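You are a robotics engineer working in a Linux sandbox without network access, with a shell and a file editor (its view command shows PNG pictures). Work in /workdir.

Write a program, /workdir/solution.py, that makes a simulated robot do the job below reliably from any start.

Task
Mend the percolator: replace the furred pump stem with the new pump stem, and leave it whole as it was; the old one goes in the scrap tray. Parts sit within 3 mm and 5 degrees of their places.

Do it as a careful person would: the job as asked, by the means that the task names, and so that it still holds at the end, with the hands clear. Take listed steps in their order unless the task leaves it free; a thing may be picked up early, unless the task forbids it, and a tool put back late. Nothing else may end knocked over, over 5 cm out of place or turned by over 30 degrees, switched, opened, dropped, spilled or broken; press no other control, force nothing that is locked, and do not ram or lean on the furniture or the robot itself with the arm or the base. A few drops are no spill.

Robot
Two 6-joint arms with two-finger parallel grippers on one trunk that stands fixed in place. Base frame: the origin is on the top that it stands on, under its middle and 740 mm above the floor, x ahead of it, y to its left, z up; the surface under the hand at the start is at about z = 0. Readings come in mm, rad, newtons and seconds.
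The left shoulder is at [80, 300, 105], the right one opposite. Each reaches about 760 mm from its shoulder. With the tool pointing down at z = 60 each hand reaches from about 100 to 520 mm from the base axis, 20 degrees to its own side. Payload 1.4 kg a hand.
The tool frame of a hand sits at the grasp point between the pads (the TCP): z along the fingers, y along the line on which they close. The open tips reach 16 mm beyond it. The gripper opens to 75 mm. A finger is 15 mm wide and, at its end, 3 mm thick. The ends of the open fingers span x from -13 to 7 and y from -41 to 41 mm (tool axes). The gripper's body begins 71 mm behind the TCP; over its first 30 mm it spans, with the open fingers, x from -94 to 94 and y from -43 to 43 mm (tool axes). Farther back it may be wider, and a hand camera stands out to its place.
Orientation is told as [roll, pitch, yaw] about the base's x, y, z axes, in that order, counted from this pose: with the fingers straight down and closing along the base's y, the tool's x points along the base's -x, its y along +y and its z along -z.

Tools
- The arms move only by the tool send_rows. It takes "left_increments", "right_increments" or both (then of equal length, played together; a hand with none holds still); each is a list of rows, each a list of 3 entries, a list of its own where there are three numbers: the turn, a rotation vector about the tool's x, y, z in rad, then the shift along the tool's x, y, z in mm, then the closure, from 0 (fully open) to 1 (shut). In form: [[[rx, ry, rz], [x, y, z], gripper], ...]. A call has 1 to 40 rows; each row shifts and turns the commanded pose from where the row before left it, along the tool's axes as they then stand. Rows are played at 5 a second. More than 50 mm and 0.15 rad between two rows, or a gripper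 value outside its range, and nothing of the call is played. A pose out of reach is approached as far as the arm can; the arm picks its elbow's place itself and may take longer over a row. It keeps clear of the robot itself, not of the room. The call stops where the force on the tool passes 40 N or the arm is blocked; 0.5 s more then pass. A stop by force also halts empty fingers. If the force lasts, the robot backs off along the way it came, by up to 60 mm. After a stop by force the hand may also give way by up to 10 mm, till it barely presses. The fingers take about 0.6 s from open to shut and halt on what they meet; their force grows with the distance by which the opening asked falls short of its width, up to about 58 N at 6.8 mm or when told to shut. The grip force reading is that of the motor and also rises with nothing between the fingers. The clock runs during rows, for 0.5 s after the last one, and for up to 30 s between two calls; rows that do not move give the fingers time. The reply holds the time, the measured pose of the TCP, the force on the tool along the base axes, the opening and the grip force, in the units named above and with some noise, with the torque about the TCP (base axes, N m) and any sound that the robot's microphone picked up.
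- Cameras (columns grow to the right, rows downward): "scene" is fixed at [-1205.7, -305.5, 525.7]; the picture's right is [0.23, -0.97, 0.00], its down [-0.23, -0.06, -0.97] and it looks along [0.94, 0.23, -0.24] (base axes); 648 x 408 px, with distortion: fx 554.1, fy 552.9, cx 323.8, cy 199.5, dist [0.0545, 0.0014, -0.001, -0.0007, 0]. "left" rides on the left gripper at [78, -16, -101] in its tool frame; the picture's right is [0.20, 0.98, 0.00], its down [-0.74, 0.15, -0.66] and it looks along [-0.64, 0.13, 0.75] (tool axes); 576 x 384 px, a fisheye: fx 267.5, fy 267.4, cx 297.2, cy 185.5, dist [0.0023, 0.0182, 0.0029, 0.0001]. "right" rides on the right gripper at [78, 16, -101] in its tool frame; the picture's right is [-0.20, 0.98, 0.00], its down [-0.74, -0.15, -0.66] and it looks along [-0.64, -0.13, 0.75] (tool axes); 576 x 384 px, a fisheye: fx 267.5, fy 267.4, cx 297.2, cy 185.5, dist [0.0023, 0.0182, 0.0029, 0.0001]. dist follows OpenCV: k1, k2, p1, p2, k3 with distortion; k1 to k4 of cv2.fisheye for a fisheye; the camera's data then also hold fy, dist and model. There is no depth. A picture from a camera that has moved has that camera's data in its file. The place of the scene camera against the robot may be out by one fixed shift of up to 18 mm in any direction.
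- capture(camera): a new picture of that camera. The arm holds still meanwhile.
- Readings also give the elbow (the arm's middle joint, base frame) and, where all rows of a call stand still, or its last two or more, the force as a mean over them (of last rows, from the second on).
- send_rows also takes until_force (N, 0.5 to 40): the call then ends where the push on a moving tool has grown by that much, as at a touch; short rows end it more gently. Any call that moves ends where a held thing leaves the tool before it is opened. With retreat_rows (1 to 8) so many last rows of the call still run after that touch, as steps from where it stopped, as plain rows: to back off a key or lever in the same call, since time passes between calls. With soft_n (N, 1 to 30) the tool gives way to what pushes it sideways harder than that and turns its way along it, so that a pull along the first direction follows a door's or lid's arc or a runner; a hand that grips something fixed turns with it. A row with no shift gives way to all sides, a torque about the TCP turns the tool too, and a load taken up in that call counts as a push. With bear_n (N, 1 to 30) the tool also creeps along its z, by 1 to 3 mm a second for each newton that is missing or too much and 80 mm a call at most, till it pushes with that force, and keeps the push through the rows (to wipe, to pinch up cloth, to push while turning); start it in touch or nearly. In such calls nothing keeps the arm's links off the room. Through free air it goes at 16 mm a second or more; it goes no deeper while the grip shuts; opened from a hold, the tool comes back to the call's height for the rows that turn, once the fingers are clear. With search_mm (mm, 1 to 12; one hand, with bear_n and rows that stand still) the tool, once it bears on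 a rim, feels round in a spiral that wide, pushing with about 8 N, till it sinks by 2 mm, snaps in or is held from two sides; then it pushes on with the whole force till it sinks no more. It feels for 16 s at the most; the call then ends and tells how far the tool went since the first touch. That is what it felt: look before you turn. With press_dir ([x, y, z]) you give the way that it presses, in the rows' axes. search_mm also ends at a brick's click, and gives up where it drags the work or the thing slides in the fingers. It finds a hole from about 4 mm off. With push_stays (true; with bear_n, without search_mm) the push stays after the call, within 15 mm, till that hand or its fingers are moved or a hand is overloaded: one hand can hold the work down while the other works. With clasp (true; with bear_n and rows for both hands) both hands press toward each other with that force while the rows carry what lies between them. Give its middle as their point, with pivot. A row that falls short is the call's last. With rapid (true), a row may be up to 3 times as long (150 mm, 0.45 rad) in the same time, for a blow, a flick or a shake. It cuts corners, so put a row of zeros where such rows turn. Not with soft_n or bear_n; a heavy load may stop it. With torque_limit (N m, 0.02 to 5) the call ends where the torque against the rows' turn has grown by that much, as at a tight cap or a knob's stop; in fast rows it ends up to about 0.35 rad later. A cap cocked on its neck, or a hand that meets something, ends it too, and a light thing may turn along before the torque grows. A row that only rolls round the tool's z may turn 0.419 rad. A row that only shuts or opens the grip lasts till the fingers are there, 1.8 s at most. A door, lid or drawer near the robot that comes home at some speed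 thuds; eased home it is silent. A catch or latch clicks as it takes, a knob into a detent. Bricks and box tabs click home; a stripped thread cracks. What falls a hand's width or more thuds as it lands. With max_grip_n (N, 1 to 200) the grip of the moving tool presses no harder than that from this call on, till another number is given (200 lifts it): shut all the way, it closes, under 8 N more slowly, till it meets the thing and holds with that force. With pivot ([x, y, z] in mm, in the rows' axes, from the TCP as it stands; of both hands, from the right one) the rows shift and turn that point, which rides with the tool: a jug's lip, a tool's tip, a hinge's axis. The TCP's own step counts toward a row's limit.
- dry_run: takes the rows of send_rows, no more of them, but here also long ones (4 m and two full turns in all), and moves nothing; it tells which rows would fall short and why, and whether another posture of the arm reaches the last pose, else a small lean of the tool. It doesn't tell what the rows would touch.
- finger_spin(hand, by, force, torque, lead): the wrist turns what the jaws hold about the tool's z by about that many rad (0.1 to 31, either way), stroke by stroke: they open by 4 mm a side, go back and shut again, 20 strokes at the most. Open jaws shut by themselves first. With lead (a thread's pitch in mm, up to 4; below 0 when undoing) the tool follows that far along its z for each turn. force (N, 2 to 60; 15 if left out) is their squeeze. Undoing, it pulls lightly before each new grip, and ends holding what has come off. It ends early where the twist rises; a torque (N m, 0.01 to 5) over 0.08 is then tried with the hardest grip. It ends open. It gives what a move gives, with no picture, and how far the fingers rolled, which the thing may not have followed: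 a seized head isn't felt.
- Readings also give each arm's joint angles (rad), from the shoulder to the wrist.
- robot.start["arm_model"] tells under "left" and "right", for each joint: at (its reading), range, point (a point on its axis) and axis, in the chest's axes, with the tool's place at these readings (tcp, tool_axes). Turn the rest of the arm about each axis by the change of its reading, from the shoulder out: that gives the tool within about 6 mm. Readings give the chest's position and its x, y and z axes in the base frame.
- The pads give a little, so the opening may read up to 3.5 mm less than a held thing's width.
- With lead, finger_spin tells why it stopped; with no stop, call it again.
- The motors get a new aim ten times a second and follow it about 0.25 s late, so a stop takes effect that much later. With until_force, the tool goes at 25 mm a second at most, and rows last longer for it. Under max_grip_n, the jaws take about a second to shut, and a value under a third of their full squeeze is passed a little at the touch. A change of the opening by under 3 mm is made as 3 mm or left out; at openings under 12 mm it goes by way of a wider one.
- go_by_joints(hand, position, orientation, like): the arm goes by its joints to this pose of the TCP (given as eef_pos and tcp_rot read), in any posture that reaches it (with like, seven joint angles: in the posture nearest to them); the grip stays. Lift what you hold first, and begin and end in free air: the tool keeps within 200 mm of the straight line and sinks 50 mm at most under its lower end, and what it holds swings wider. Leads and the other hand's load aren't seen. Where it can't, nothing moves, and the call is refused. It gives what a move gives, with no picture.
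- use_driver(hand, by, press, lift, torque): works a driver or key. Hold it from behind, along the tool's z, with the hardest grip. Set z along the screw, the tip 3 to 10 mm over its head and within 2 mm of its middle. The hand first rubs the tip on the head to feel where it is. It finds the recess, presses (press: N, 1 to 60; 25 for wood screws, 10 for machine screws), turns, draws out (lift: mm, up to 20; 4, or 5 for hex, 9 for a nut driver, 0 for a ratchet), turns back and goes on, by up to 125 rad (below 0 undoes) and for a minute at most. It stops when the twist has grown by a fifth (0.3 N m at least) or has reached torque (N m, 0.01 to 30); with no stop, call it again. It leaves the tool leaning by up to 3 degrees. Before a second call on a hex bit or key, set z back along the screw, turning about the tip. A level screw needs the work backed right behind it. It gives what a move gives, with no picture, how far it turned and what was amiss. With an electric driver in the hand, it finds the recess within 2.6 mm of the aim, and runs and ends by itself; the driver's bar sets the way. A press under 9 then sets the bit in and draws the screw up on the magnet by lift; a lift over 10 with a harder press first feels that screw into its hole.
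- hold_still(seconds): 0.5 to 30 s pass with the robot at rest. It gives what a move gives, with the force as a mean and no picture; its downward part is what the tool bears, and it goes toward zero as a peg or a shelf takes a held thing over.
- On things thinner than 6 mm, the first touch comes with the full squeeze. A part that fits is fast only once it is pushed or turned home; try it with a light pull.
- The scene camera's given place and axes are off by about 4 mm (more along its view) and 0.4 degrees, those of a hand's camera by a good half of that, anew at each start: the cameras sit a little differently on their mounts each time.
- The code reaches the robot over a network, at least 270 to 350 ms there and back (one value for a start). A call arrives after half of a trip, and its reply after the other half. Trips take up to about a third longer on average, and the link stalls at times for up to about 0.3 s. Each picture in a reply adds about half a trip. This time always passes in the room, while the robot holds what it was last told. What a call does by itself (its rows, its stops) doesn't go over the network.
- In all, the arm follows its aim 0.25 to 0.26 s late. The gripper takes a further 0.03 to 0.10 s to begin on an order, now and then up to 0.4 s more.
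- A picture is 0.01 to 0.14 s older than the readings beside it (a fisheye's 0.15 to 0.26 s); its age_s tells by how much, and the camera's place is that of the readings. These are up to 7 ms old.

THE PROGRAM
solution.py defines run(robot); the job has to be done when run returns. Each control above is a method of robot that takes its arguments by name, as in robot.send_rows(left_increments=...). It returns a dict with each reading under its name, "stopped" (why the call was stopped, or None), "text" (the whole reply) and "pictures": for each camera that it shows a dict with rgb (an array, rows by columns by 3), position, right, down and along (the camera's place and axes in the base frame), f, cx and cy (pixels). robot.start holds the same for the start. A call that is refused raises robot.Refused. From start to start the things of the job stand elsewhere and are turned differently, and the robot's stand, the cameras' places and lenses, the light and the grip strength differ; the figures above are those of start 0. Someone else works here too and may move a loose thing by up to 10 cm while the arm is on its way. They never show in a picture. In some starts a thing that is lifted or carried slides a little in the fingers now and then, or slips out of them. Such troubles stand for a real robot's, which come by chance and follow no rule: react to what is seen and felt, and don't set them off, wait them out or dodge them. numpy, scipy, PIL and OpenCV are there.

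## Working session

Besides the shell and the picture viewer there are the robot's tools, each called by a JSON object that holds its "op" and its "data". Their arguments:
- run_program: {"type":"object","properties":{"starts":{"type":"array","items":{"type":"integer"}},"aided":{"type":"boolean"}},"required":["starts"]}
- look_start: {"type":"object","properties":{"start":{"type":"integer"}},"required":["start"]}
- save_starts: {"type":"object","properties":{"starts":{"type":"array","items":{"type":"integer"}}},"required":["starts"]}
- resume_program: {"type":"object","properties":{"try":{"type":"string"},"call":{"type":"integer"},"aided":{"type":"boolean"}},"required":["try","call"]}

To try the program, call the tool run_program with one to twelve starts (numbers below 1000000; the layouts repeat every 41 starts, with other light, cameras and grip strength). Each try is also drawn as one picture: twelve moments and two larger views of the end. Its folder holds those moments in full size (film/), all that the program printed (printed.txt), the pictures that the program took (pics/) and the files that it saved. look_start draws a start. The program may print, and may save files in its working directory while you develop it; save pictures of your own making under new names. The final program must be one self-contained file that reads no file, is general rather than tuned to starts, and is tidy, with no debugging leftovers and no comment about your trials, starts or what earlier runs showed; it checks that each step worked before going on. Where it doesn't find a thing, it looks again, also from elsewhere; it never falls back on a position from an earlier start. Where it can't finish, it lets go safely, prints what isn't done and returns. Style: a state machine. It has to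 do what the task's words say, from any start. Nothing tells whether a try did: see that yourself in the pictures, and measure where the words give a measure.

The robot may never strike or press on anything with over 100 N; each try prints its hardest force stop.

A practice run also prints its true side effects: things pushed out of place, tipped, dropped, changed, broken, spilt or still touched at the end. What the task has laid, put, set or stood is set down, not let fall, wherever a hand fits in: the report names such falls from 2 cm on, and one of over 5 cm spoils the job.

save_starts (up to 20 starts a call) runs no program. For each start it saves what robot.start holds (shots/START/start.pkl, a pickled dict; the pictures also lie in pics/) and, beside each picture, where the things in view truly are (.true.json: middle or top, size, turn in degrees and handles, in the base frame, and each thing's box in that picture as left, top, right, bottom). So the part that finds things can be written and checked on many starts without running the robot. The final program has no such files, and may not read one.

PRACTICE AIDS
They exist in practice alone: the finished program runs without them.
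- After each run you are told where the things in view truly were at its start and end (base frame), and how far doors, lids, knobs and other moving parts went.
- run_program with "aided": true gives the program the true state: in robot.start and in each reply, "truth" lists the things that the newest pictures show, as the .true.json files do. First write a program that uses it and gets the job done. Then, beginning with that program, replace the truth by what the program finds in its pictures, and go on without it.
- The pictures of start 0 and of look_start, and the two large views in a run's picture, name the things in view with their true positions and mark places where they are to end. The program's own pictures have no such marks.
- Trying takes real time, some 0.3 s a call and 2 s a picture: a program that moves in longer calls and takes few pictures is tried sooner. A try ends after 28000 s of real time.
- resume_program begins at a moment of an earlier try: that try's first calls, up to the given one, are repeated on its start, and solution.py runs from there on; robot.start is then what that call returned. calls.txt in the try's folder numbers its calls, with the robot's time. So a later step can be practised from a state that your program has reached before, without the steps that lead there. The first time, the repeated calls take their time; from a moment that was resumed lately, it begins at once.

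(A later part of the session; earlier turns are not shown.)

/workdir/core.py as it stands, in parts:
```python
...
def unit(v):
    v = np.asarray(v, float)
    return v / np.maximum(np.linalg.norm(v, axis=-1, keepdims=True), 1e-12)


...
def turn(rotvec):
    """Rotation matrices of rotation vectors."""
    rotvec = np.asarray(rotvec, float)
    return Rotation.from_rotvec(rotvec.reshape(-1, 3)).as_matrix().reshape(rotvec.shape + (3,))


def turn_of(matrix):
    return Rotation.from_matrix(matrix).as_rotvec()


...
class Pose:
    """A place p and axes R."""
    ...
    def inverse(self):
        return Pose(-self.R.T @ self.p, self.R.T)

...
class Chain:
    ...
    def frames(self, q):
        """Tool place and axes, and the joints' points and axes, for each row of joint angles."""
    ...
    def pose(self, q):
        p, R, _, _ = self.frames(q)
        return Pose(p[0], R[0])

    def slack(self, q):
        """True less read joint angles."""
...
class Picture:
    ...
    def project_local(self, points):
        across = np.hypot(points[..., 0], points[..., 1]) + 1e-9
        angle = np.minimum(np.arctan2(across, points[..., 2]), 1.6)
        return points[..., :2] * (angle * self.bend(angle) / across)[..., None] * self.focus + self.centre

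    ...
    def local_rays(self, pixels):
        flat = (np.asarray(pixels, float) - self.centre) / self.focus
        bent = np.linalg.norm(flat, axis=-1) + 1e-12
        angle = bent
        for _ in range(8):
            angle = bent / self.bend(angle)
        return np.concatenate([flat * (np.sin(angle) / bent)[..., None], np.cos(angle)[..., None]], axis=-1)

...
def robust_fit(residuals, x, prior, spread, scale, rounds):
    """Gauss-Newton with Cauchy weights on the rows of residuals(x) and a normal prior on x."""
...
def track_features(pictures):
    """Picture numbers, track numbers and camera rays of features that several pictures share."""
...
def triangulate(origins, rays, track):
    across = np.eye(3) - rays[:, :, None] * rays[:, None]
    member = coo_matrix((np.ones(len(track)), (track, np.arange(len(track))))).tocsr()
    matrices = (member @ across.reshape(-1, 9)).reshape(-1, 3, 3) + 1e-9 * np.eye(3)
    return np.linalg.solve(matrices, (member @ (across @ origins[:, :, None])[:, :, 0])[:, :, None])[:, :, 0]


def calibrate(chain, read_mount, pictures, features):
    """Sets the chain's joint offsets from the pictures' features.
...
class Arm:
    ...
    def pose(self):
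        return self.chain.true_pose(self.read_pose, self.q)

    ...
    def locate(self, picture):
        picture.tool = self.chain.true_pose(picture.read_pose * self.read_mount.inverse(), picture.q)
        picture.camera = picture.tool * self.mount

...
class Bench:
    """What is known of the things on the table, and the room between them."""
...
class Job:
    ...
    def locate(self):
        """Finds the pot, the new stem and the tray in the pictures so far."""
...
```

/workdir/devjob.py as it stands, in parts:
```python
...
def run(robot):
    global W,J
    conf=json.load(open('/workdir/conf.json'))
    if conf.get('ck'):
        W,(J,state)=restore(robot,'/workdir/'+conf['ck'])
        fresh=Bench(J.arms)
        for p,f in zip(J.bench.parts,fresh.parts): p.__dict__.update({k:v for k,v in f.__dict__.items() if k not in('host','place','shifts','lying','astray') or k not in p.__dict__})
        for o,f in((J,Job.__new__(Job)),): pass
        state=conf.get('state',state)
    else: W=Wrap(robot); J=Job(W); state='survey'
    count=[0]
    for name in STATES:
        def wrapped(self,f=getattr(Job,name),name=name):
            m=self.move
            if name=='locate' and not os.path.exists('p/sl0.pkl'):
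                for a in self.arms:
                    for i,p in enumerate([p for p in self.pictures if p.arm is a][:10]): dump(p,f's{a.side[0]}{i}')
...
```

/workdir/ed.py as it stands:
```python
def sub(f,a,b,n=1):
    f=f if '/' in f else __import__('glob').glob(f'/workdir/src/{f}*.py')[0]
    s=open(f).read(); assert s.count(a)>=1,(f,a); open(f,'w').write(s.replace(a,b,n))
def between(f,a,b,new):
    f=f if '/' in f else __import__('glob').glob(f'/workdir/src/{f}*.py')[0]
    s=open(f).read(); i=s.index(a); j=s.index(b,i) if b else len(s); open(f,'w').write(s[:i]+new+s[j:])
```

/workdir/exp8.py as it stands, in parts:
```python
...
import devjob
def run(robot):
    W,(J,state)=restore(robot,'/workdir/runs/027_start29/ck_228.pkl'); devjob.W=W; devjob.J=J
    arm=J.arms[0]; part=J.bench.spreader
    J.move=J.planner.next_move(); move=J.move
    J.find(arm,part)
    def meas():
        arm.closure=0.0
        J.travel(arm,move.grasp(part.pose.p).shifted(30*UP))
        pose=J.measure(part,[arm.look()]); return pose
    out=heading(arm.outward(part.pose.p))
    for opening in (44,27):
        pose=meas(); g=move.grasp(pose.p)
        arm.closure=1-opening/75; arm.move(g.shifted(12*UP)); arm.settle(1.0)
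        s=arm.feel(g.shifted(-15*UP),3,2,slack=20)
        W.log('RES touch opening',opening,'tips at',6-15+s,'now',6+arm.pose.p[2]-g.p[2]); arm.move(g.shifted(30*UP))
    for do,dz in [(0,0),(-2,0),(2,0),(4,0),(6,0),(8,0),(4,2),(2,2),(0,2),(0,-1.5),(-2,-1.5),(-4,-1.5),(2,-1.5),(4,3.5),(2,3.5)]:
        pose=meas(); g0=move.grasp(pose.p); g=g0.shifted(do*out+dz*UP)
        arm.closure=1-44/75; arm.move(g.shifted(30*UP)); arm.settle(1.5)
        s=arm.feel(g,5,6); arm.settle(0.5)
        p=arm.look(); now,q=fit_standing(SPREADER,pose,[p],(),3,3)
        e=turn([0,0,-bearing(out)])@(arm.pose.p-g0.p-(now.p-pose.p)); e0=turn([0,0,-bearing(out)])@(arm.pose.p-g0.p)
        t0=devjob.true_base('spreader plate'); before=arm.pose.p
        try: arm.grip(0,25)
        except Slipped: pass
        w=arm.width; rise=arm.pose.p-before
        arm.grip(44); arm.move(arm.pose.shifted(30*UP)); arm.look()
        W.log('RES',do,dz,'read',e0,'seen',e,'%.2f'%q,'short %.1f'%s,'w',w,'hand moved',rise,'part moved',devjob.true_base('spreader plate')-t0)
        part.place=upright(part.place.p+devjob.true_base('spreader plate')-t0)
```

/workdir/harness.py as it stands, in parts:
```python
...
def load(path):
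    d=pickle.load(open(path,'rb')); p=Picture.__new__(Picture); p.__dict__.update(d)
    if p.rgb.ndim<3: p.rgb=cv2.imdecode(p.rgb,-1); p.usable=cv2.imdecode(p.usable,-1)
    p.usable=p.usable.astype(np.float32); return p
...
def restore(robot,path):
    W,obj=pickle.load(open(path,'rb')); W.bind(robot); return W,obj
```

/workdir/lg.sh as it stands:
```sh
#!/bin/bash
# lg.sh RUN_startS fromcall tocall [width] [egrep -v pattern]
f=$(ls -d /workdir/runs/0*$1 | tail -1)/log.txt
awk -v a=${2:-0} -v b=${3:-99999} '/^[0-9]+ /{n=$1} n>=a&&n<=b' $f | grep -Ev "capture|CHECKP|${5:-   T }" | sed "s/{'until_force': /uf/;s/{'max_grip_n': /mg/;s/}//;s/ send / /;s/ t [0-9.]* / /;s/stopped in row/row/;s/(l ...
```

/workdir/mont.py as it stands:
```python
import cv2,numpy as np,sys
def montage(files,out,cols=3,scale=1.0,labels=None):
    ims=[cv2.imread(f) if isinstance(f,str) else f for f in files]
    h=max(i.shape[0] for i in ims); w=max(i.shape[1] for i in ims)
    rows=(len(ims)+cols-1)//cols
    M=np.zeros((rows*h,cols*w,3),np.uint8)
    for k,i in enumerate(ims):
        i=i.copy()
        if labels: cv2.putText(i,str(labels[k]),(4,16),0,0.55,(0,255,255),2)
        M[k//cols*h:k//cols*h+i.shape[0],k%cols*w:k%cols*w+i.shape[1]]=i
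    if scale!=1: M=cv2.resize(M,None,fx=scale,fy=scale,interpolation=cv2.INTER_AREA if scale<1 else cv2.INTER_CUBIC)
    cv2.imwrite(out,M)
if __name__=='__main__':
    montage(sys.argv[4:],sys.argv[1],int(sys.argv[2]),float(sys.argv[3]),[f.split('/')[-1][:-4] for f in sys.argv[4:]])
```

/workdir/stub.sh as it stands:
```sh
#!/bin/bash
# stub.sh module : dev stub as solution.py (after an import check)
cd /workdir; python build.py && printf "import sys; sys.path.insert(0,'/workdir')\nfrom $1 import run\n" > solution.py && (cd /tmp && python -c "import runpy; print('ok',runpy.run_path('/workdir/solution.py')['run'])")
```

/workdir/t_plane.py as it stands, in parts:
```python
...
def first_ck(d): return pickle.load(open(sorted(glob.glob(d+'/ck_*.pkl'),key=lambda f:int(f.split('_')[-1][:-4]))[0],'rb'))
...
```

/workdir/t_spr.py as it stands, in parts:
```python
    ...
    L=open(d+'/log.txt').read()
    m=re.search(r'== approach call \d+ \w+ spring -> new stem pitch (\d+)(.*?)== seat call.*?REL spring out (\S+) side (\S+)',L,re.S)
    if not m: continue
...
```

{"op": "resume_program", "data": {"try": "runs/027_start29", "call": 228, "aided": true}}

```text
start 29: the program crashed; ended at 487 s after 2 calls; force stops 0; side effects: none; picture: runs/028_start29/film.png
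truly, at the start (base frame, mm): percolator pot middle [212.0, 21.0, 63.0], turned -67.0 degrees; new pump stem middle [365.0, 101.0, 69.0], turned -103.0 degrees; spreader plate middle [209.0, 27.0, 122.0], turned -67.0 degrees; percolator lid middle [209.0, 27.0, 143.0], turned -67.0 degrees; perc scrap top [400.0, -300.0, 4.0], turned -90.0 degrees; scrap tray middle [400.0, -300.0, 14.0], turned -90.0 degrees; percolator leaflet middle [632.0, -21.0, 133.0], turned -79.0 degrees; coffee can middle [720.0, -500.0, 70.0], turned -100.0 degrees
truly, at the end (base frame, mm): percolator pot middle [222.0, 21.0, 63.0], turned -71.0 degrees; new pump stem middle [222.0, 25.0, 73.0], turned -131.0 degrees; grounds basket middle [222.0, 25.0, 95.0], turned -81.0 degrees; spreader plate middle [303.0, 393.0, 8.0], turned 1.0 degrees; percolator lid middle [260.0, 493.0, 24.0], turned 40.0 degrees; furred pump stem middle [432.0, 218.0, 69.0], turned -26.0 degrees; perc scrap top [400.0, -300.0, 4.0], turned -90.0 degrees; scrap tray middle [400.0, -300.0, 14.0], turned -90.0 degrees
Traceback (most recent call last):
  File "/workdir/exp8.py", line 7, in run
    J.find(arm,part)
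    ~~~~~~^^^^^^^^^^
  File "/workdir/core.py", line 1512, in find
    if self.follow(part, [picture]):
       ~~~~~~~~~~~^^^^^^^^^^^^^^^^^
  File "/workdir/core.py", line 1492, in follow
    pose, share, _ = search_standing(mark.shape, [floor + rise], root.place.p, reach, pictures,
                     ~~~~~~~~~~~~~~~^^^^^^^^^^^^^^^^^^^^^^^^^^^^^^^^^^^^^^^^^^^^^^^^^^^^^^^^^^^
  File "/workdir/devjob.py", line 26, in g
    n,e=nearest(shape,r[0]); W.log(f'   {name[:8]} {SH[id(shape)]} {r[0].p} lean {np.degrees(r[0].R[:2,2])} q {r[1]:.2f} {e}')
                                                    ~~^^^^^^^^^^^
KeyError: 139641985112144
```

```bash
cd /workdir && grep RES runs/028_start29/log.txt | sed 's/  */ /g'; for s in 15 21 27; do echo "#### $s"; grep -E "^== (approach|reach_handle|find_host)|!!|heard|^   T" runs/027_start$s/log.txt | sed -E 's/^   T.*percopot (\[[^]]*\]).*/pot \1/; s/ pitch.*//; s/== approach call//; s/ send.*heard/ heard/' | uniq | cut -c1-70 | head -34 | tr '\n' ';'; echo; done
```

```text
#### 15
pot [292.0, 134.0];== reach_handle call 44 left lid -> [257.9 491.1   0. ];60 heard: pop;pot [291.0, 136.0]; 72 left spreader plate -> [395.6 478.5   0. ];pot [291.0, 136.0]; 89 left basket -> [250.1 629.2   0. ];pot [291.0, 136.0]; 107 left furred stem -> [369.3 278.5   0. ];pot [291.0, 136.0]; 125 left spring -> new stem;pot [291.0, 136.0]; 157 left new stem -> pot;pot [291.0, 136.0]; 181 left basket -> new stem;pot [291.0, 136.0]; 236 left spreader plate -> new stem;!!  grasp Moved("the spreader plate isn't where it was");pot [291.0, 136.0]; 241 left spreader plate -> new stem;pot [291.0, 136.0]; 243 left spreader plate -> new stem;pot [291.0, 136.0]; 272 left lid -> pot;pot [291.0, 136.0];pot [308.0, 126.0];== reach_handle call 306 left lid -> [257.9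 491.1   0. ];!!  grasp Moved("the lid isn't where it was");pot [308.0, 125.0];== reach_handle call 324 left lid -> [257.9 491.1   0. ];!!  grasp Moved("the lid isn't where it was");pot [307.0, 128.0];== reach_handle call 342 left lid -> [257.9 491.1   0. ];!!  grasp Moved("the lid isn't where it was");
#### 21
pot [201.0, -2.0];== reach_handle call 64 left lid -> [257.7 490.8   0. ];81 heard: pop;pot [217.0, -4.0]; 93 left spreader plate -> [395.4 478.2   0. ];pot [217.0, -4.0]; 113 left basket -> [334.2 319.    0. ];pot [217.0, -4.0]; 132 left furred stem -> [333.6 154.3   0. ];pot [217.0, -4.0]; 152 left new stem -> [ 99.6 -78.1   0. ];pot [217.0, -4.0]; 172 left spring -> new stem;pot [217.0, -4.0]; 205 left new stem -> pot;pot [217.0, -4.0]; 230 left basket -> new stem;pot [217.0, -4.0]; 260 left spreader plate -> new stem;pot [217.0, -4.0]; 292 left lid -> pot;pot [217.0, -4.0];316 heard: snap;pot [217.0, -5.0]; 321 right furred stem -> [ 406. -304.    4.];!!  set_down Trouble('the right arm has no clear way');pot [217.0, -5.0];!!  set_down Trouble('the right arm has no clear way');pot [217.0, -5.0];!!  set_down Trouble('the right arm has no clear way');pot [217.0, -5.0];!!  set_down Trouble('the right arm has no clear way');pot [217.0, -5.0];!!  set_down Trouble('the right arm has no clear way');
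#### 27
pot [337.0, 159.0];== reach_handle call 44 left lid -> [257.7 491.1   0. ];!!  grasp Moved("the lid isn't where it was");pot [346.0, 175.0];pot [343.0, 174.0];== reach_handle call 58 left lid -> [257.7 491.1   0. ];pot [343.0, 174.0];== reach_handle call 62 left lid -> [257.7 491.1   0. ];82 heard: pop;pot [343.0, 181.0]; 94 left spreader plate -> [395.4 478.5   0. ];pot [343.0, 181.0]; 112 left basket -> [249.9 629.2   0. ];pot [343.0, 181.0]; 130 left furred stem -> [293.9   0.7   0. ];pot [343.0, 181.0]; 150 left spring -> new stem;pot [343.0, 181.0]; 183 left new stem -> pot;pot [343.0, 181.0]; 211 left basket -> new stem;pot [343.0, 181.0]; 236 left spreader plate -> new stem;pot [343.0, 181.0]; 264 left lid -> pot;pot [343.0, 181.0];290 heard: snap stopped in row 9 (left hand): TOUCH;pot [344.0, 181.0]; 295 right furred stem -> [ 402. -200.    4.];pot [344.0, 181.0];
```

```bash
cd /workdir && python - <<'EOF'
from ed import *
sub('/workdir/devjob.py','''def run(robot):
    global W,J
''','''def boot(robot,ck):
    global W,J
    W,(J,state)=restore(robot,'/workdir/'+ck)
    fresh=Bench(J.arms)
    for p,f in zip(J.bench.parts,fresh.parts): p.__dict__.update({k:v for k,v in f.__dict__.items() if k not in('host','place','shifts','lying','astray','fallen') or k not in p.__dict__})
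    return W,J,state
def run(robot):
    global W,J
''')
between('/workdir/devjob.py',"        W,(J,state)=restore(robot,'/workdir/'+conf['ck'])","        state=conf.get('state'","        W,J,state=boot(robot,conf['ck'])\n")
sub('/workdir/exp8.py',"W,(J,state)=restore(robot,'/workdir/runs/027_start29/ck_228.pkl'); devjob.W=W; devjob.J=J","W,J,state=devjob.boot(robot,'runs/027_start29/ck_228.pkl')")
EOF
./stub.sh exp8; ./lg.sh 27_start27 44 57 120; echo; ./lg.sh 27_start21 72 84 120
```

```text
ok <function run at 0x7efe1499c5e0>
44 r 19  [167.0,-483.4,215.8] F [-0.3,0.6,0.1] w 74.9 0.0
== level call 44
   search_s LID [333.3 161.6 121.3] lean [0. 0.] q 0.75 err [ 1.3 -0.4  2.3] tilt 0
   search_s LID [329.2 160.  120.4] lean [0. 0.] q 0.69 err [-2.8 -2.   1.4] tilt 0
   fit_stan LID [332.6 162.2 121.6] lean [0.4 0.2] q 0.73 err [0.6 0.2 2.6] tilt 0
   fit_stan LID [333.1 161.  120.9] lean [0.3 0.1] q 0.78 err [ 1.1 -1.   1.9] tilt 0
   fit_stan LID [332.7 161.7 121.8] lean [0.3 0.1] q 0.72 err [ 0.7 -0.3  2.8] tilt 0
   fit_stan LID [333.4 163.1 121.9] lean [0.2 0.2] q 0.85 err [1.4 1.1 2.9] tilt 0
   fit_stan LID [328.9 159.4 120.9] lean [ 0.3 -0.1] q 0.71 err [-3.1 -2.6  1.9] tilt 0
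   fit_stan LID [327.4 156.4 122.5] lean [ 0.1 -0.1] q 0.62 err [-4.6 -5.6  3.5] tilt 0
   search_s STEM [ 250.8 -134.8   -0.2] lean [0. 0.] q 0.84 err [ 1.8 -5.8 -0.2] tilt 0
   search_s STEM [ 247.  -130.     0.5] lean [0. 0.] q 0.86 err [-2.  -1.   0.5] tilt 0
   fit_stan STEM [ 250.9 -135.    -0.4] lean [0.6 0.2] q 0.86 err [ 1.9 -6.  -0.4] tilt 0
   fit_stan STEM [ 245.6 -130.2    2.5] lean [ 0.5 -0.3] q 0.83 err [-3.4 -1.2  2.5] tilt 0
   fit_stan STEM [ 247.  -128.3   -0.2] lean [ 0.7 -0.3] q 0.91 err [-2.   0.7 -0.2] tilt 0
   fit_stan STEM [ 248.6 -130.3    0.6] lean [ 0.2 -0.2] q 0.84 err [-0.4 -1.3  0.6] tilt 0
   fit_stan STEM [ 246.  -131.8    3.7] lean [ 0.3 -0. ] q 0.87 err [-3.  -2.8  3.7] tilt 0
== locate call 44
   search_s LID [330.9 162.2 120.4] lean [0. 0.] q 0.75 err [-1.1  0.2  1.4] tilt 0
   handle 324.1 dark 0.71 err -3.9
   search_s STEM [ 249.  -130.7   -0.8] lean [0. 0.] q 0.86 err [ 0.  -1.7 -0.8] tilt 0
== choose call 44
== reach_handle call 44 left lid -> [257.7 491.1   0. ] pitch 25 swings [0. 0.]
45 r 40  [429.8,-147.4,214.1] F [-1.4,-0.3,-1.4] w 74.9 0.0
46 r 17  [320.5,101.8,215.3] F [-1.0,-0.5,-0.1] w 74.9 0.1
   search_s LID [332.2 159.9 118.6] lean [0. 0.] q 0.81 err [ 0.2 -2.1 -0.4] tilt 0
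   handle 328.0 dark 0.67 err 0.0
48 r 18  [427.9,67.9,121.4] F [-1.8,-0.7,-1.2] w 44.1 0.1
== take_handle call 48
49 l 24  [330.2,180.6,214.4] F [-0.6,1.0,-1.0] w 74.9 0.1
   search_s LID [330.9 162.9 120.9] lean [0. 0.] q 0.85 err [-1.1  0.9  1.9] tilt 0
51 r 6 uf6 [418.6,105.3,95.2] F [-0.6,-0.8,0.5] w 44.1 0.0
52 r 4 mg30 [418.6,105.9,94.2] F [-1.6,-0.8,0.0] w 16.8 27.1
== grasp call 52
53 l 2  [330.0,167.7,194.5] F [1.8,0.6,0.9] w 74.9 0.2
   fit_stan LID [324.7 160.2 116.6] lean [-0. -0.] q 0.17 err [-20.3 -20.8  -1.4] tilt 3
   search_s LID [344.6 177.  119.6] lean [0. 0.] q 0.28 err [-0.4 -4.   1.6] tilt 3
!!  grasp Moved("the lid isn't where it was")
== recover call 54
55 r 2  [418.4,106.0,94.9] F [-0.5,-1.4,-0.3] w 43.7 0.1
56 r 4  [426.1,71.7,122.2] F [-1.0,-0.2,0.5] w 43.7 0.0
57 r 40  [336.1,-438.5,187.7] F [0.5,-0.1,-0.6] w 43.7 0.1

72 l 2  [198.1,0.4,200.5] F [0.3,-0.7,1.0] w 75.0 0.0
   fit_stan LID [215.6   4.3 122.7] lean [-0.  -0.1] q 0.19 err [-3.4  4.3  3.7] tilt 0
   search_s LID [223.5   0.1 119.3] lean [0. 0.] q 0.87 err [4.5 0.1 0.3] tilt 0
   handle 248.7 dark 0.62 err -1.3
   fit_stan LID [223.5   0.2 119.4] lean [ 0.5 -0.1] q 0.85 err [4.5 0.2 0.4] tilt 0
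74 l 1  [213.6,-4.4,198.9] F [-0.6,0.5,-0.3] w 53.0 0.1
75 l 6 uf5 [213.9,-4.9,162.7] F [0.2,-1.4,1.4] w 53.0 0.1
76 l 1  [215.2,-4.4,164.2] F [-0.5,0.4,0.2] w 53.0 0.1
77 l 1  [215.1,-4.8,165.7] F [-0.2,-0.1,-0.3] w 53.0 0.0
78 l 1  [214.0,-4.4,165.7] F [1.0,-0.8,0.5] w 53.0 0.1
79 l 1  [215.2,-4.9,166.5] F [-0.5,0.7,-0.4] w 53.0 0.1
80 l 4 mg40 [215.4,-4.6,166.5] F [0.2,-0.1,0.0] w 28.1 37.3
== lift call 80
81 l 6 uf25 [213.0,-4.9,199.9] F [-0.3,1.3,-1.1] w 28.1 37.3 heard: pop
   fit_held LID [221.6  -0.4 153.2] lean [ 0.7 -0.7] q 0.80 err [4.6 0.6 1.2] tilt 0
83 r 2  [160.5,-77.2,88.7] F [-0.3,-0.1,0.3] w 43.6 0.1
84 r 4  [127.7,-96.0,112.4] F [0.2,0.2,0.2] w 43.6 0.0
```

{"op": "resume_program", "data": {"try": "runs/027_start29", "call": 228, "aided": true}}

```text
start 29: the program ran to its end; ended at 745 s after 197 calls; force stops 0; side effects: none; picture: runs/029_start29/film.png
truly, at the start (base frame, mm): percolator pot middle [212.0, 21.0, 63.0], turned -67.0 degrees; new pump stem middle [365.0, 101.0, 69.0], turned -103.0 degrees; spreader plate middle [209.0, 27.0, 122.0], turned -67.0 degrees; percolator lid middle [209.0, 27.0, 143.0], turned -67.0 degrees; perc scrap top [400.0, -300.0, 4.0], turned -90.0 degrees; scrap tray middle [400.0, -300.0, 14.0], turned -90.0 degrees; percolator leaflet middle [632.0, -21.0, 133.0], turned -79.0 degrees; coffee can middle [720.0, -500.0, 70.0], turned -100.0 degrees
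truly, at the end (base frame, mm): percolator pot middle [222.0, 21.0, 63.0], turned -71.0 degrees; new pump stem middle [222.0, 25.0, 73.0], turned -131.0 degrees; grounds basket middle [222.0, 25.0, 95.0], turned -81.0 degrees; spreader plate middle [373.0, 364.0, 8.0], turned -10.0 degrees; percolator lid middle [260.0, 493.0, 24.0], turned 40.0 degrees; furred pump stem middle [432.0, 218.0, 69.0], turned -26.0 degrees; perc scrap top [400.0, -300.0, 4.0], turned -90.0 degrees; scrap tray middle [400.0, -300.0, 14.0], turned -90.0 degrees
```

```bash
cd /workdir && grep RES runs/029_start29/log.txt | sed 's/  */ /g'
```

```text
RES touch opening 44 tips at -0.19777521083739202 now -0.36242453285414555
RES touch opening 27 tips at -0.6587702389683248 now -0.6925906586341313
RES 0 0 read [0.2 0.6 0.6] seen [0.4 0. 1.1] 0.75 short 0.0 w 0.0 hand moved [1.7 0.9 0.7] part moved [8. 0. 0.]
RES -2 0 read [-1.8 0.1 -0. ] seen [-1.7 -0.7 0.3] 0.72 short 0.0 w 0.0 hand moved [ 0.2 0.9 -0. ] part moved [11. -4. 0.]
RES 2 0 read [1.6 0. 0. ] seen [1.7 0.3 0.4] 0.79 short 0.0 w 0.0 hand moved [1. 0.5 0.2] part moved [11. 2. 0.]
RES 4 0 read [ 4.5 -0.2 0.5] seen [ 4.6 -0.4 0.6] 0.74 short 0.0 w 19.2 hand moved [-0.9 -0.5 -0.3] part moved [ 3. -2. 0.]
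RES 6 0 read [ 6.3 -0.3 -0.3] seen [ 6. -0.9 0.4] 0.76 short 0.0 w 19.6 hand moved [-0.3 0.6 -0.8] part moved [ 1. -2. 0.]
RES 8 0 read [ 8.1 0.7 -0.3] seen [ 8.2 -1.2 0.5] 0.79 short 0.0 w 19.6 hand moved [ 0.3 -0.5 0.2] part moved [ 1. -3. 0.]
RES 4 2 read [5.1 0.2 2.3] seen [ 5.2 -0.9 2.5] 0.76 short 0.0 w 19.2 hand moved [-0.2 -0.3 0. ] part moved [ 1. -3. 0.]
RES 2 2 read [ 2.5 -0.1 1.3] seen [ 2.5 -0.8 2.1] 0.74 short 0.0 w 0.0 hand moved [1.1 1. 1.9] part moved [ 6. -1. 0.]
RES 0 2 read [-0.3 0.6 1.2] seen [-0.1 -0.7 1.2] 0.75 short 0.0 w 0.0 hand moved [2.4 0.3 1.6] part moved [ 6. -2. 0.]
RES 0 -1.5 read [ 0.2 -0.2 -1.1] seen [ 0.5 -1. -0.9] 0.77 short 0.0 w 19.2 hand moved [ 0.1 0.1 -0.3] part moved [ 1. -3. 0.]
RES -2 -1.5 read [-2.2 0.3 -1.2] seen [-2. -0.1 -0.8] 0.76 short 0.0 w 19.2 hand moved [-0.3 -0. -0.3] part moved [ 1. -3. 0.]
RES -4 -1.5 read [-3.7 0.1 -1.7] seen [-3.9 -0.9 -1.4] 0.69 short 0.0 w 0.0 hand moved [2.7 0.2 2.4] part moved [ 9. -3. 0.]
RES 2 -1.5 read [ 1.8 0.1 -2.1] seen [ 1.7 -0.6 -1.7] 0.75 short 0.0 w 19.6 hand moved [ 0.6 -0.1 0.4] part moved [ 0. -2. 0.]
RES 4 3.5 read [4.4 0.3 3.4] seen [ 4.1 -0.8 4.1] 0.79 short 0.0 w 0.0 hand moved [1.3 0.6 1.4] part moved [ 5. -2. 0.]
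RES 2 3.5 read [2.7 0.2 3.2] seen [ 2.7 -0.4 3.3] 0.82 short 0.0 w 0.0 hand moved [0.4 0.8 1.3] part moved [ 4. -2. 0.]
```

```bash
cd /workdir && ./lg.sh 27_start15 250 322 118 "   T |search_s|== (lift|choose|release|grasp|check)" | sed 's/ F \[/ [/'
```

```text
250 l 1  [474.4,523.4,18.7] [0.0,-0.7,-0.7] w 44.9 0.2
251 l 1  [473.4,523.6,18.2] [-1.3,-0.1,-0.4] w 44.9 0.1
252 l 4 mg25 [472.5,523.2,18.1] [0.3,-0.9,0.5] w 19.5 22.9
253 l 6 uf8 [472.5,523.2,51.9] [-0.1,0.0,-0.3] w 19.5 22.3
   fit_held SPREADER [470.  525.4  38.9] lean [1.2 0.4] q 0.88 err [0.  2.4 5.9] tilt 0
== align call 254
255 l 25  [316.1,234.9,181.7] [0.4,0.8,0.4] w 19.5 22.4
257 l 9  [214.9,89.9,180.5] [-0.3,-0.1,-1.0] w 19.5 22.1
   fit_held SPREADER [219.2  88.  167.8] lean [ 0.6 -0.8] q 0.80 err [8.2 3.  5.8] tilt 1
   fit_stan POT [295.1 144.2   5.7] lean [ 1.9 -0.7] q 0.67 err [-0.7  4.5  5.7] tilt 0
   fit_stan STEM [295.3 141.5   9.7] lean [ 2.1 -0.6] q 0.51 err [2.3 1.5 6.7] tilt 5
== seat call 258
   REL spreader out -0.8 side 2.2 pitch 30 nudge 0
259 l 10  [296.0,144.7,171.1] [-0.3,0.0,0.5] w 19.5 21.8
260 l 1  [298.8,141.8,171.2] [-1.3,0.4,-0.4] w 19.5 22.3
261 l 1  [299.0,141.6,171.9] [-0.5,-0.2,0.2] w 19.5 22.5
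262 l 3 uf5 [299.0,141.5,164.1] [0.1,-0.4,0.2] w 19.5 22.5
263 l 1  [299.1,141.7,162.7] [-0.9,0.5,-0.4] w 19.5 21.6
264 l 1  [299.1,142.1,163.2] [-0.4,-0.7,-0.4] w 19.5 22.2
265 l 1  [299.1,142.1,163.2] [-0.8,0.1,-0.8] w 19.5 22.2
266 l 1  [299.1,142.1,163.2] [0.4,-0.2,-0.6] w 19.5 22.1
267 l 20 uf3 [299.5,140.5,159.9] [-0.8,0.4,0.1] w 19.5 22.1 row 5 TOUCH
268 l 18 uf3 [299.0,140.2,136.5] [-1.0,-0.1,-0.2] w 19.5 21.5 row 14 TOUCH
   feel short 11.7
269 l 2  [299.1,140.7,136.7] [-0.7,-0.7,0.5] w 43.7 0.1
270 l 4  [299.5,138.9,168.3] [-0.2,0.8,0.6] w 43.7 0.0
271 l 4  [283.5,173.4,206.4] [-0.1,-0.5,-0.9] w 74.5 0.0
   fit_stan SPREADER [299.3 140.8 121.2] lean [ 3.3 -0.7] q 0.74 err [1.3 1.8 9.2] tilt 4
== approach call 272 left lid -> pot pitch 25 swings [0. 0.]
273 l 19  [197.9,445.7,177.7] [2.0,0.3,1.3] w 74.5 0.1
275 l 7  [261.4,489.7,69.8] [-1.4,-0.8,0.7] w 74.5 0.1
   fit_stan LID [258.6 489.1   2.8] lean [0.6 0.1] q 0.84 err [-1.4  0.1  2.8] tilt 0
277 l 1  [264.2,491.0,70.7] [-0.7,-0.5,-0.6] w 54.6 0.0
278 l 6 uf5 [264.8,490.7,36.6] [1.2,0.2,-0.3] w 54.6 0.1
279 l 1  [264.1,490.3,33.8] [0.1,-0.1,1.6] w 54.6 0.1
280 l 1  [264.1,490.3,33.9] [-0.1,1.2,1.7] w 54.6 0.1
281 l 1  [264.1,490.3,33.9] [0.6,-0.3,0.9] w 54.6 0.2
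282 l 1  [263.2,489.7,34.4] [-0.5,0.9,-0.1] w 54.6 0.1
283 l 4 mg40 [265.0,490.5,36.1] [0.2,-0.9,1.2] w 28.1 35.4
284 l 6 uf25 [264.4,487.6,68.3] [-0.8,-0.1,-1.0] w 28.1 36.1
   fit_held LID [257.2 488.2  36.3] lean [1.5 1. ] q 0.87 err [-0.8  0.2  5.3] tilt 1
== align call 285
286 l 21  [323.3,238.9,199.5] [-0.2,-0.8,0.2] w 28.1 35.7
288 l 10  [213.2,79.7,200.0] [-0.8,0.7,-0.2] w 28.1 35.9
   fit_held LID [215.6  78.8 168.4] lean [ 0.4 -0.2] q 0.83 err [9.6 2.8 5.4] tilt 1
   fit_stan POT [294.6 144.9   6.8] lean [ 1.9 -0.9] q 0.63 err [-1.2  5.3  6.8] tilt 0
== seat call 289
   REL lid out 6.0 side 3.2 pitch 25 nudge 0
290 l 11  [297.1,143.1,193.5] [-1.5,0.1,-2.0] w 28.1 36.0
291 l 1  [297.9,142.7,192.4] [0.3,0.6,-0.3] w 28.1 36.2
292 l 3 uf5 [297.7,142.6,182.1] [-0.3,-0.7,0.5] w 28.1 35.2
293 l 1  [298.3,142.7,182.9] [0.2,-0.3,-0.9] w 28.1 35.3
294 l 1  [299.2,142.9,183.6] [-0.9,0.3,-0.2] w 28.1 35.7
295 l 1  [298.7,142.3,184.1] [-0.7,-0.6,-1.9] w 28.1 35.8
296 l 1  [298.9,143.0,183.8] [-0.3,0.3,-1.0] w 28.1 36.0
297 l 18 uf3 [297.8,144.9,160.5] [0.1,0.7,-0.6] w 28.1 36.1 row 14 TOUCH
   feel short 11.3
== press_lid call 297
298 l 9 uf22 [300.2,142.4,155.7] [-5.4,2.5,9.6] w 28.1 35.7 row 9 TOUCH
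   ?? command off 1.8 deg,lag [1.2 1.4 0.8]
   feel short 13.2
299 l 12 uf34 [311.3,135.2,147.2] [-8.0,5.2,28.3] w 28.1 35.2
   ?? command off 5.9 deg,lag [1.2 1.4 0.8]
300 l 3  [315.7,131.1,153.4] [-3.5,2.2,12.7] w 28.1 35.9
   ?? command off 2.6 deg,lag [1.2 1.4 0.8]
301 l 2  [318.5,129.0,151.6] [0.5,0.1,3.0] w 53.0 0.2
   ?? command off 2.8 deg,lag [1.2 1.4 0.8]
302 l 4  [313.5,132.5,182.0] [-1.7,0.6,-0.7] w 53.0 0.1
303 l 3  [301.9,161.2,202.6] [-0.5,0.8,-1.0] w 74.9 0.1
305 l 6  [234.9,206.0,205.7] [0.1,-0.5,0.9] w 74.9 0.1
   handle 215.1 dark 0.53 err -1.9
   fit_stan LID [317.3 131.1 118.8] lean [ 0.5 -0.3] q 0.68 err [ 7.3 -0.9  1.8] tilt 5
== reach_handle call 306 left lid -> [257.9 491.1   0. ] pitch 25 swings [0. 0.]
307 l 34  [182.6,497.7,205.8] [0.0,-0.5,-1.1] w 74.9 0.0
   ?? command off 1.4 deg,lag [0.2 2.6 3.6]
308 r 40  [421.8,-145.1,219.6] [1.7,0.8,0.6] w 74.9 0.1
309 r 16  [312.9,85.8,217.1] [-2.0,-2.1,-1.4] w 74.9 0.0
311 r 4  [275.1,22.5,243.5] [0.0,1.7,1.4] w 74.9 0.1
313 r 5  [226.3,-57.3,213.0] [0.0,0.9,1.0] w 74.9 0.0
   handle 213.7 dark 0.50 err -3.3
315 r 10  [208.1,35.2,98.9] [0.0,-0.5,1.1] w 44.9 0.2
== take_handle call 315
316 l 26  [323.4,140.3,209.2] [-0.8,0.0,-0.5] w 74.9 0.0
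   ?? command off 1.4 deg,lag [-1.3  2.1  6.2]
318 r 6 uf6 [239.7,58.1,76.7] [-0.5,-0.5,0.3] w 44.9 0.0
319 r 4 mg30 [239.6,59.9,77.2] [-0.2,-0.1,0.0] w 14.8 25.7
320 l 2  [316.7,134.1,188.8] [0.6,-0.9,0.5] w 74.9 0.0
   fit_stan LID [318.2 128.9 119.3] lean [ 0.1 -0.2] q 0.36 err [ 9.2 -3.1  1.3] tilt 5
!!  grasp Moved("the lid isn't where it was")
== recover call 321
322 r 2  [239.5,59.9,77.2] [-0.1,-0.9,-0.4] w 43.7 0.1
```

```bash
cd /workdir && ./lg.sh 27_start15 166 236 118 "   T |search_s|== (lift|choose|release|grasp|check|seat|align)|^[0-9]+ l 1 " | sed 's/ F \[/ [/' | grep -v "^[0-9]* l [0-9]*  \[" ; grep -m3 "cal " runs/027_start15/log.txt;  grep -m3 "cal " runs/025_start15/log.txt
```

```text
   fit_held STEM [ 221.8 -151.1   42.7] lean [-0.  -0.2] q 0.67 err [ 8.8 -3.1  7.7] tilt 1
   fit_held STEM [309.9 221.3 142.8] lean [ 0.1 -0.1] q 0.81 err [ 3.9 -2.7  2.8] tilt 1
   fit_stan POT [291.1 144.4   8.9] lean [ 2.4 -0.5] q 0.74 err [-4.7  4.8  8.9] tilt 0
   REL new out 6.7 side -4.4 pitch 35 nudge 0
175 l 16 uf5 [296.2,145.2,137.5] [0.3,-0.6,0.4] w 5.5 35.9
177 l 10 uf3 [296.4,143.8,123.2] [0.5,0.2,-1.0] w 5.9 36.8 row 9 TOUCH
   feel short 6.0
   fit_stan STEM [300.4 140.3   7.4] lean [ 0.7 -0.4] q 0.77 err [ 7.4 -1.7  3.4] tilt 5
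== approach call 181 left basket -> new stem pitch 30 swings [0. 0.]
   fit_stan BASKET [250.2 631.8   6.2] lean [0.7 0.2] q 0.80 err [-2.8  0.8  6.2] tilt 0
187 l 6 uf5 [257.2,632.6,35.4] [0.2,1.2,-0.1] w 36.3 0.1
190 l 4 mg30 [256.1,632.3,35.5] [0.3,0.2,-1.0] w 12.1 29.1
191 l 6 uf8 [256.1,632.7,69.3] [0.0,0.6,-0.6] w 12.1 29.4
   fit_held BASKET [248.4 633.4  40.3] lean [0.9 0.2] q 0.86 err [-3.6  1.4  7.3] tilt 0
   fit_held BASKET [219.7  90.  167.6] lean [ 0.1 -0.1] q 0.89 err [9.7 3.  5.6] tilt 1
   fit_stan POT [294.6 144.1   6.4] lean [ 1.9 -1. ] q 0.59 err [-1.2  4.5  6.4] tilt 0
   fit_stan POT [294.8 144.    6.3] lean [ 1.8 -1.1] q 0.59 err [-1.   4.3  6.3] tilt 0
   fit_stan STEM [294.  138.1  10.3] lean [2.6 0.3] q 0.44 err [ 1.  -3.9  6.3] tilt 5
   REL basket out 1.3 side 4.9 pitch 30 nudge 0
199 l 3 uf5 [298.7,142.7,180.1] [0.9,0.1,0.1] w 12.1 28.5
200 l 40 uf3 [299.8,141.1,175.8] [-0.4,-0.5,-1.0] w 12.1 29.2 row 5 TOUCH
201 l 37 uf3 [300.3,141.0,154.3] [-0.5,-0.3,-0.7] w 12.1 29.4 row 13 TOUCH
202 l 27 uf3 [301.0,140.8,153.2] [-2.0,-0.5,-1.4] w 12.1 29.3 row 3 TOUCH
   feel short 51.2
   fit_held BASKET [216.4  94.2 174.4] lean [ 1.7 -0.7] q 0.91 err [8.4 3.2 4.4] tilt 1
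   fit_stan POT [295.7 141.5   5.7] lean [ 1.5 -0.8] q 0.58 err [-0.1  1.9  5.7] tilt 0
   fit_stan POT [295.7 141.3   5.6] lean [ 1.5 -0.7] q 0.59 err [-0.1  1.7  5.6] tilt 0
   fit_stan STEM [293.1 139.8   9.6] lean [ 3.2 -0.9] q 0.54 err [ 0.1 -2.2  5.6] tilt 5
   REL basket out -3.1 side 6.0 pitch 30 nudge 1
211 l 3 uf5 [298.2,138.7,179.1] [0.7,-0.7,0.3] w 12.1 28.8
216 l 40 uf3 [298.2,140.4,175.4] [-0.7,0.1,-0.9] w 12.1 28.9 row 5 TOUCH
217 l 38 uf3 [298.2,140.9,175.4] [-1.0,0.1,-1.6] w 12.1 29.2 row 2 TOUCH
   feel short 74.3
   fit_held BASKET [217.6  91.7 172.9] lean [ 0.  -0.2] q 0.89 err [9.6 2.7 5.9] tilt 1
   fit_stan POT [293.2 144.4   7.3] lean [ 2.3 -0.7] q 0.62 err [-2.6  4.8  7.3] tilt 0
   fit_stan STEM [289.  143.1  11.4] lean [ 4.  -0.6] q 0.53 err [-4.   1.1  7.4] tilt 5
   REL basket out 1.8 side 4.0 pitch 30 nudge 2
225 l 3 uf5 [300.3,141.2,180.0] [0.4,0.0,0.2] w 12.1 28.7
230 l 40 uf3 [299.7,140.6,175.5] [0.2,0.0,-0.5] w 12.1 28.9 row 6 TOUCH
231 l 37 uf3 [298.5,141.0,145.7] [-0.6,0.9,-0.9] w 12.1 29.2 row 18 TOUCH
232 l 22 uf3 [297.1,140.9,110.5] [-0.2,0.5,0.3] w 12.1 28.6 row 21 TOUCH
   feel short 8.0
   fit_stan BASKET [298.6 139.2  79. ] lean [2.2 0.1] q 0.59 err [3.6 0.2 7. ] tilt 5
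== approach call 236 left spreader plate -> new stem pitch 30 swings [0. 0.]
   cal 877 0.72 [ 0.  -0.9 -0.4  0.3  2.2  3.5] [ 1.3 -3.7 -3. ]
   cal 1425 0.26 [ 0.   0.   0.4 -2.3  0.4 -1.7] [-7.3  2.3  6.8]
```

```bash
cd /workdir && grep -h "   cal " runs/027_*/log.txt runs/026_*/log.txt | awk '{printf "%s/%s ",$2,$3}'; echo; cat > t_c15.py <<'EOF'
from t_plane import *
from mont import montage
d,s=sys.argv[1:3]
W,(J,st)=first_ck(d); a=J.arms[s=='r']
P=[load(f'{d}/p/s{s}{i}.pkl') for i in range(10)]
F=track_features(P); m,e=calibrate(a.chain,a.read_mount,P,F); a.mount=m
for p in P: a.locate(p)
view,track,rays=F
o=np.array([p.camera.p for p in P])[view]; r=(np.array([p.camera.R for p in P])[view]@rays[:,:,None])[:,:,0]
X=triangulate(o,r,track); err=np.linalg.norm(np.cross(unit(X[track]-o),r),axis=1)*267
print(e,np.degrees(a.chain.offsets),[(int((view==i).sum()),round(float(np.median(err[view==i])),2)) for i in range(10) if (view==i).any()])
O=[]
for i,p in enumerate(P[:9]):
    im=np.ascontiguousarray(p.rgb[:,:,::-1])
    for u,k in zip(p.project_local(rays[view==i]),err[view==i]): cv2.circle(im,tuple(u.astype(int).tolist()),3,(0,255,0) if k<.7 else (0,0,255),1)
    O.append(np.ascontiguousarray(im[::-1,::-1]))
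montage(O,'v/m.png',3,0.8,[str(i) for i in range(9)])
EOF
python t_c15.py runs/027_start15 l
```

```text
877/0.72 1425/0.26 1014/0.33 774/0.25 1058/0.43 1417/0.29 1222/0.45 1267/0.38 1209/0.37 695/1.23 2626/0.50 1079/0.38 1258/0.25 732/0.34 1260/0.30 1085/0.40 1291/0.33 1062/0.34 1331/0.29 1013/0.35 763/0.31 919/0.38 1001/0.32 1055/0.36 776/0.35 873/0.70 1482/0.28 936/0.35 762/0.31 1014/0.48 1421/0.29 1229/0.53 1256/0.34 1186/0.34 728/2.97 2730/0.54 1001/0.34 1137/0.31 
0.7220742681804442 [ 0.  -0.9 -0.4  0.3  2.2  3.5] [(96, 0.71), (37, 0.86), (34, 0.77), (111, 1.08), (94, 0.7), (91, 1.62), (132, 0.49), (62, 0.78), (82, 0.43), (138, 0.78)]
```

View /workdir/v/m.png

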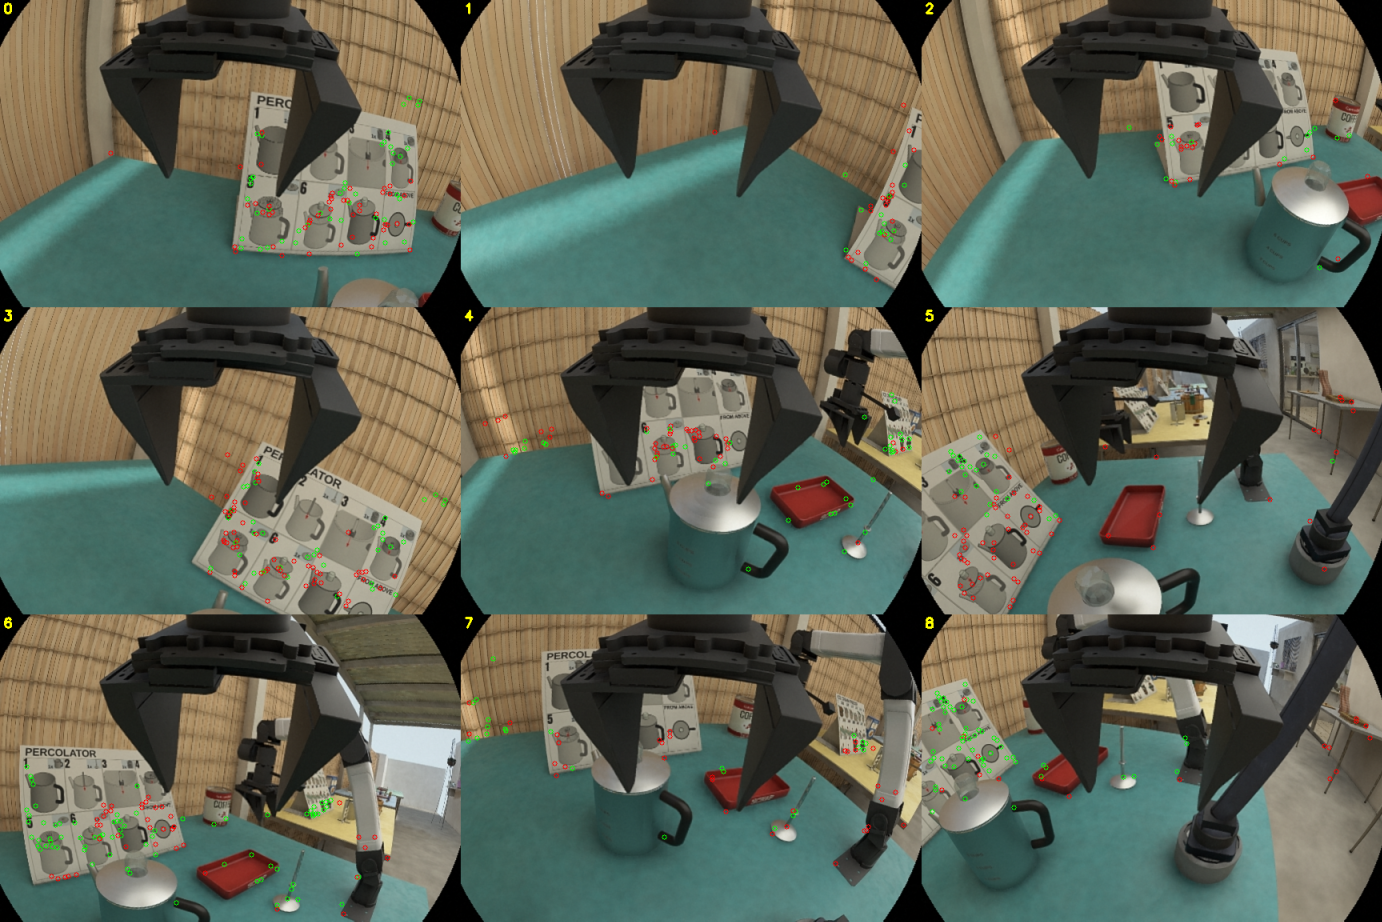

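```bash
cd /workdir && cat > t_c16.py <<'EOF'
from t_plane import *
np.set_printoptions(precision=2)
def setup(d,s):
    W,(J,st)=first_ck(d); a=J.arms[s=='r']
    P=[load(f'{d}/p/s{s}{i}.pkl') for i in range(10)]
    F=track_features(P); m,e=calibrate(a.chain,a.read_mount,P,F); a.mount=m
    return W,a,P,F,e
def model(a,P,F):
    view,track,rays=F; chain=a.chain; q=np.array([p.q for p in P])
    off=chain.offsets.copy(); sag=chain.slack(q)-off
    residue=[p.read_pose*a.read_mount.inverse()*chain.pose(p.q).inverse() for p in P]
    rp,rR=np.array([r.p for r in residue]),np.array([r.R for r in residue])
    def res(dq,mr=np.zeros(3),mp=np.zeros(3),lens=(0,0,0,0)):
        mount=Pose(a.mount.p+mp,turn(mr)@a.mount.R)
        p,R,_,_=chain.frames(q+sag+off+dq)
        r=rays
        if np.any(lens):
            u=P[0].project_local(rays); c=u-P[0].centre
            r=P[0].local_rays(u+c*(lens[0]+lens[3]*np.sum(c*c,1,keepdims=True)/267**2)+np.array(lens[1:3]))
        places=(rR@(p+R@mount.p)[:,:,None])[:,:,0]+rp
        w=((rR@R@mount.R)[view]@r[:,:,None])[:,:,0]
        return np.cross(unit(triangulate(places[view],w,track)[track]-places[view]),w)*267
    return res,q,sag
def fit(f,spread,n):
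    sp=np.array(spread)*np.sqrt(200/n); x=np.zeros(len(sp))
    for sc in(3,1.2,.6): x=robust_fit(f,x,0,sp,sc,4)
    return x,np.median(np.linalg.norm(f(x),axis=1))
if __name__=='__main__':
  for arg in sys.argv[1:]:
    d,s=arg.split(':'); W,a,P,F,e=setup('runs/'+d,s); res,q,sag=model(a,P,F); n=len(F[0])
    print(arg,'%.2f'%e,np.degrees(a.chain.offsets),'mount',np.degrees(turn_of(a.mount.R@a.read_mount.R.T)),a.mount.p-a.read_mount.p)
    S=list(np.radians([.3,.5,.5,3,3,3]))
    x,e=fit(lambda x:res(x[:6],x[6:9],x[9:12]),S+[.03]*3+[5]*3,n); print('  mount  %.2f'%e,np.degrees(x[:9]),x[9:])
    x,e=fit(lambda x:res(x[:6]+x[6:]*(q-q.mean(0))),S+[.03]*6,n); print('  gains  %.2f'%e,np.degrees(x[:6]),100*x[6:])
    x,e=fit(lambda x:res(x[:6]+x[6:]*sag),S+[2]*6,n); print('  sag    %.2f'%e,np.degrees(x[:6]),x[6:])
    x,e=fit(lambda x:res(x[:6],lens=x[6:]),S+[.02,5,5,.02],n); print('  lens   %.2f'%e,np.degrees(x[:6]),x[6:]*[100,1,1,100])
    for j in range(6):
        x,e=fit(lambda x:res(x[:6]+x[6:,None]*np.eye(6)[j]),S+[.03]*10,n); print('  joint',j,'%.2f'%e,np.degrees(x[6:]+x[j]))
    print(np.degrees(q).T.round())
EOF
python t_c16.py 027_start15:l
```

```text
027_start15:l 0.72 [ 0.   -0.9  -0.38  0.32  2.21  3.5 ] mount [-0.01  0.05 -0.02] [1.68 0.52 0.2 ]
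  mount  0.36 [ 0.    0.78  0.14 -1.65 -0.07 -0.19  0.11  0.1   0.13] [ 6.13 -1.03 -6.49]
  gains  0.39 [-0.   -0.36  0.48 -0.62 -0.05  0.04] [-0.44  0.58 -0.9  -2.36 -2.44 -0.83]
  sag    0.53 [-0.   -1.31  0.12 -1.2   0.01  0.09] [0.   2.37 4.04 2.01 2.78 0.  ]
  lens   0.43 [ 0.    0.85  0.1  -1.6  -0.1  -0.28] [ 1.7  -0.29 -1.57 -0.38]
  joint 0 0.35 [ 0.24  0.1  -0.08  0.62 -0.13 -0.69 -0.09  0.29 -0.15  0.01]
  joint 1 0.53 [-0.41 -0.77 -1.05 -0.57 -1.   -0.58 -1.02 -1.23 -1.13 -0.61]
  joint 2 0.44 [ 0.87  0.79  0.36  0.62  0.27  0.56  0.13 -0.04 -0.11  0.65]
  joint 3 0.38 [1.51 1.18 0.77 1.19 0.75 1.24 0.62 0.45 0.47 1.37]
  joint 4 0.41 [ 0.43  0.31  0.49 -0.26  0.36  1.26  0.41 -0.3  -0.05  0.32]
  joint 5 0.50 [-0.92  0.43  0.15 -0.9   0.19  0.69 -0.23 -0.39 -0.05  0.22]
[[ -0. -40.  -5.  23.  30.  45.  55.  54.  85.  35.]
 [ -9. -12. -17. -18. -17. -11. -31. -20. -21.  -5.]
 [ 89.  95. 100.  91.  99.  89.  95. 101. 102.  87.]
 [ 74.  82.  82.  74.  82.  78.  75.  83.  84.  76.]
 [ 90.  90.  91. 105.  90.  80.  90.  89.  90.  90.]
 [  0.   0. -20.  44.   0. -47.  -1.  19.   0.  -0.]]
```

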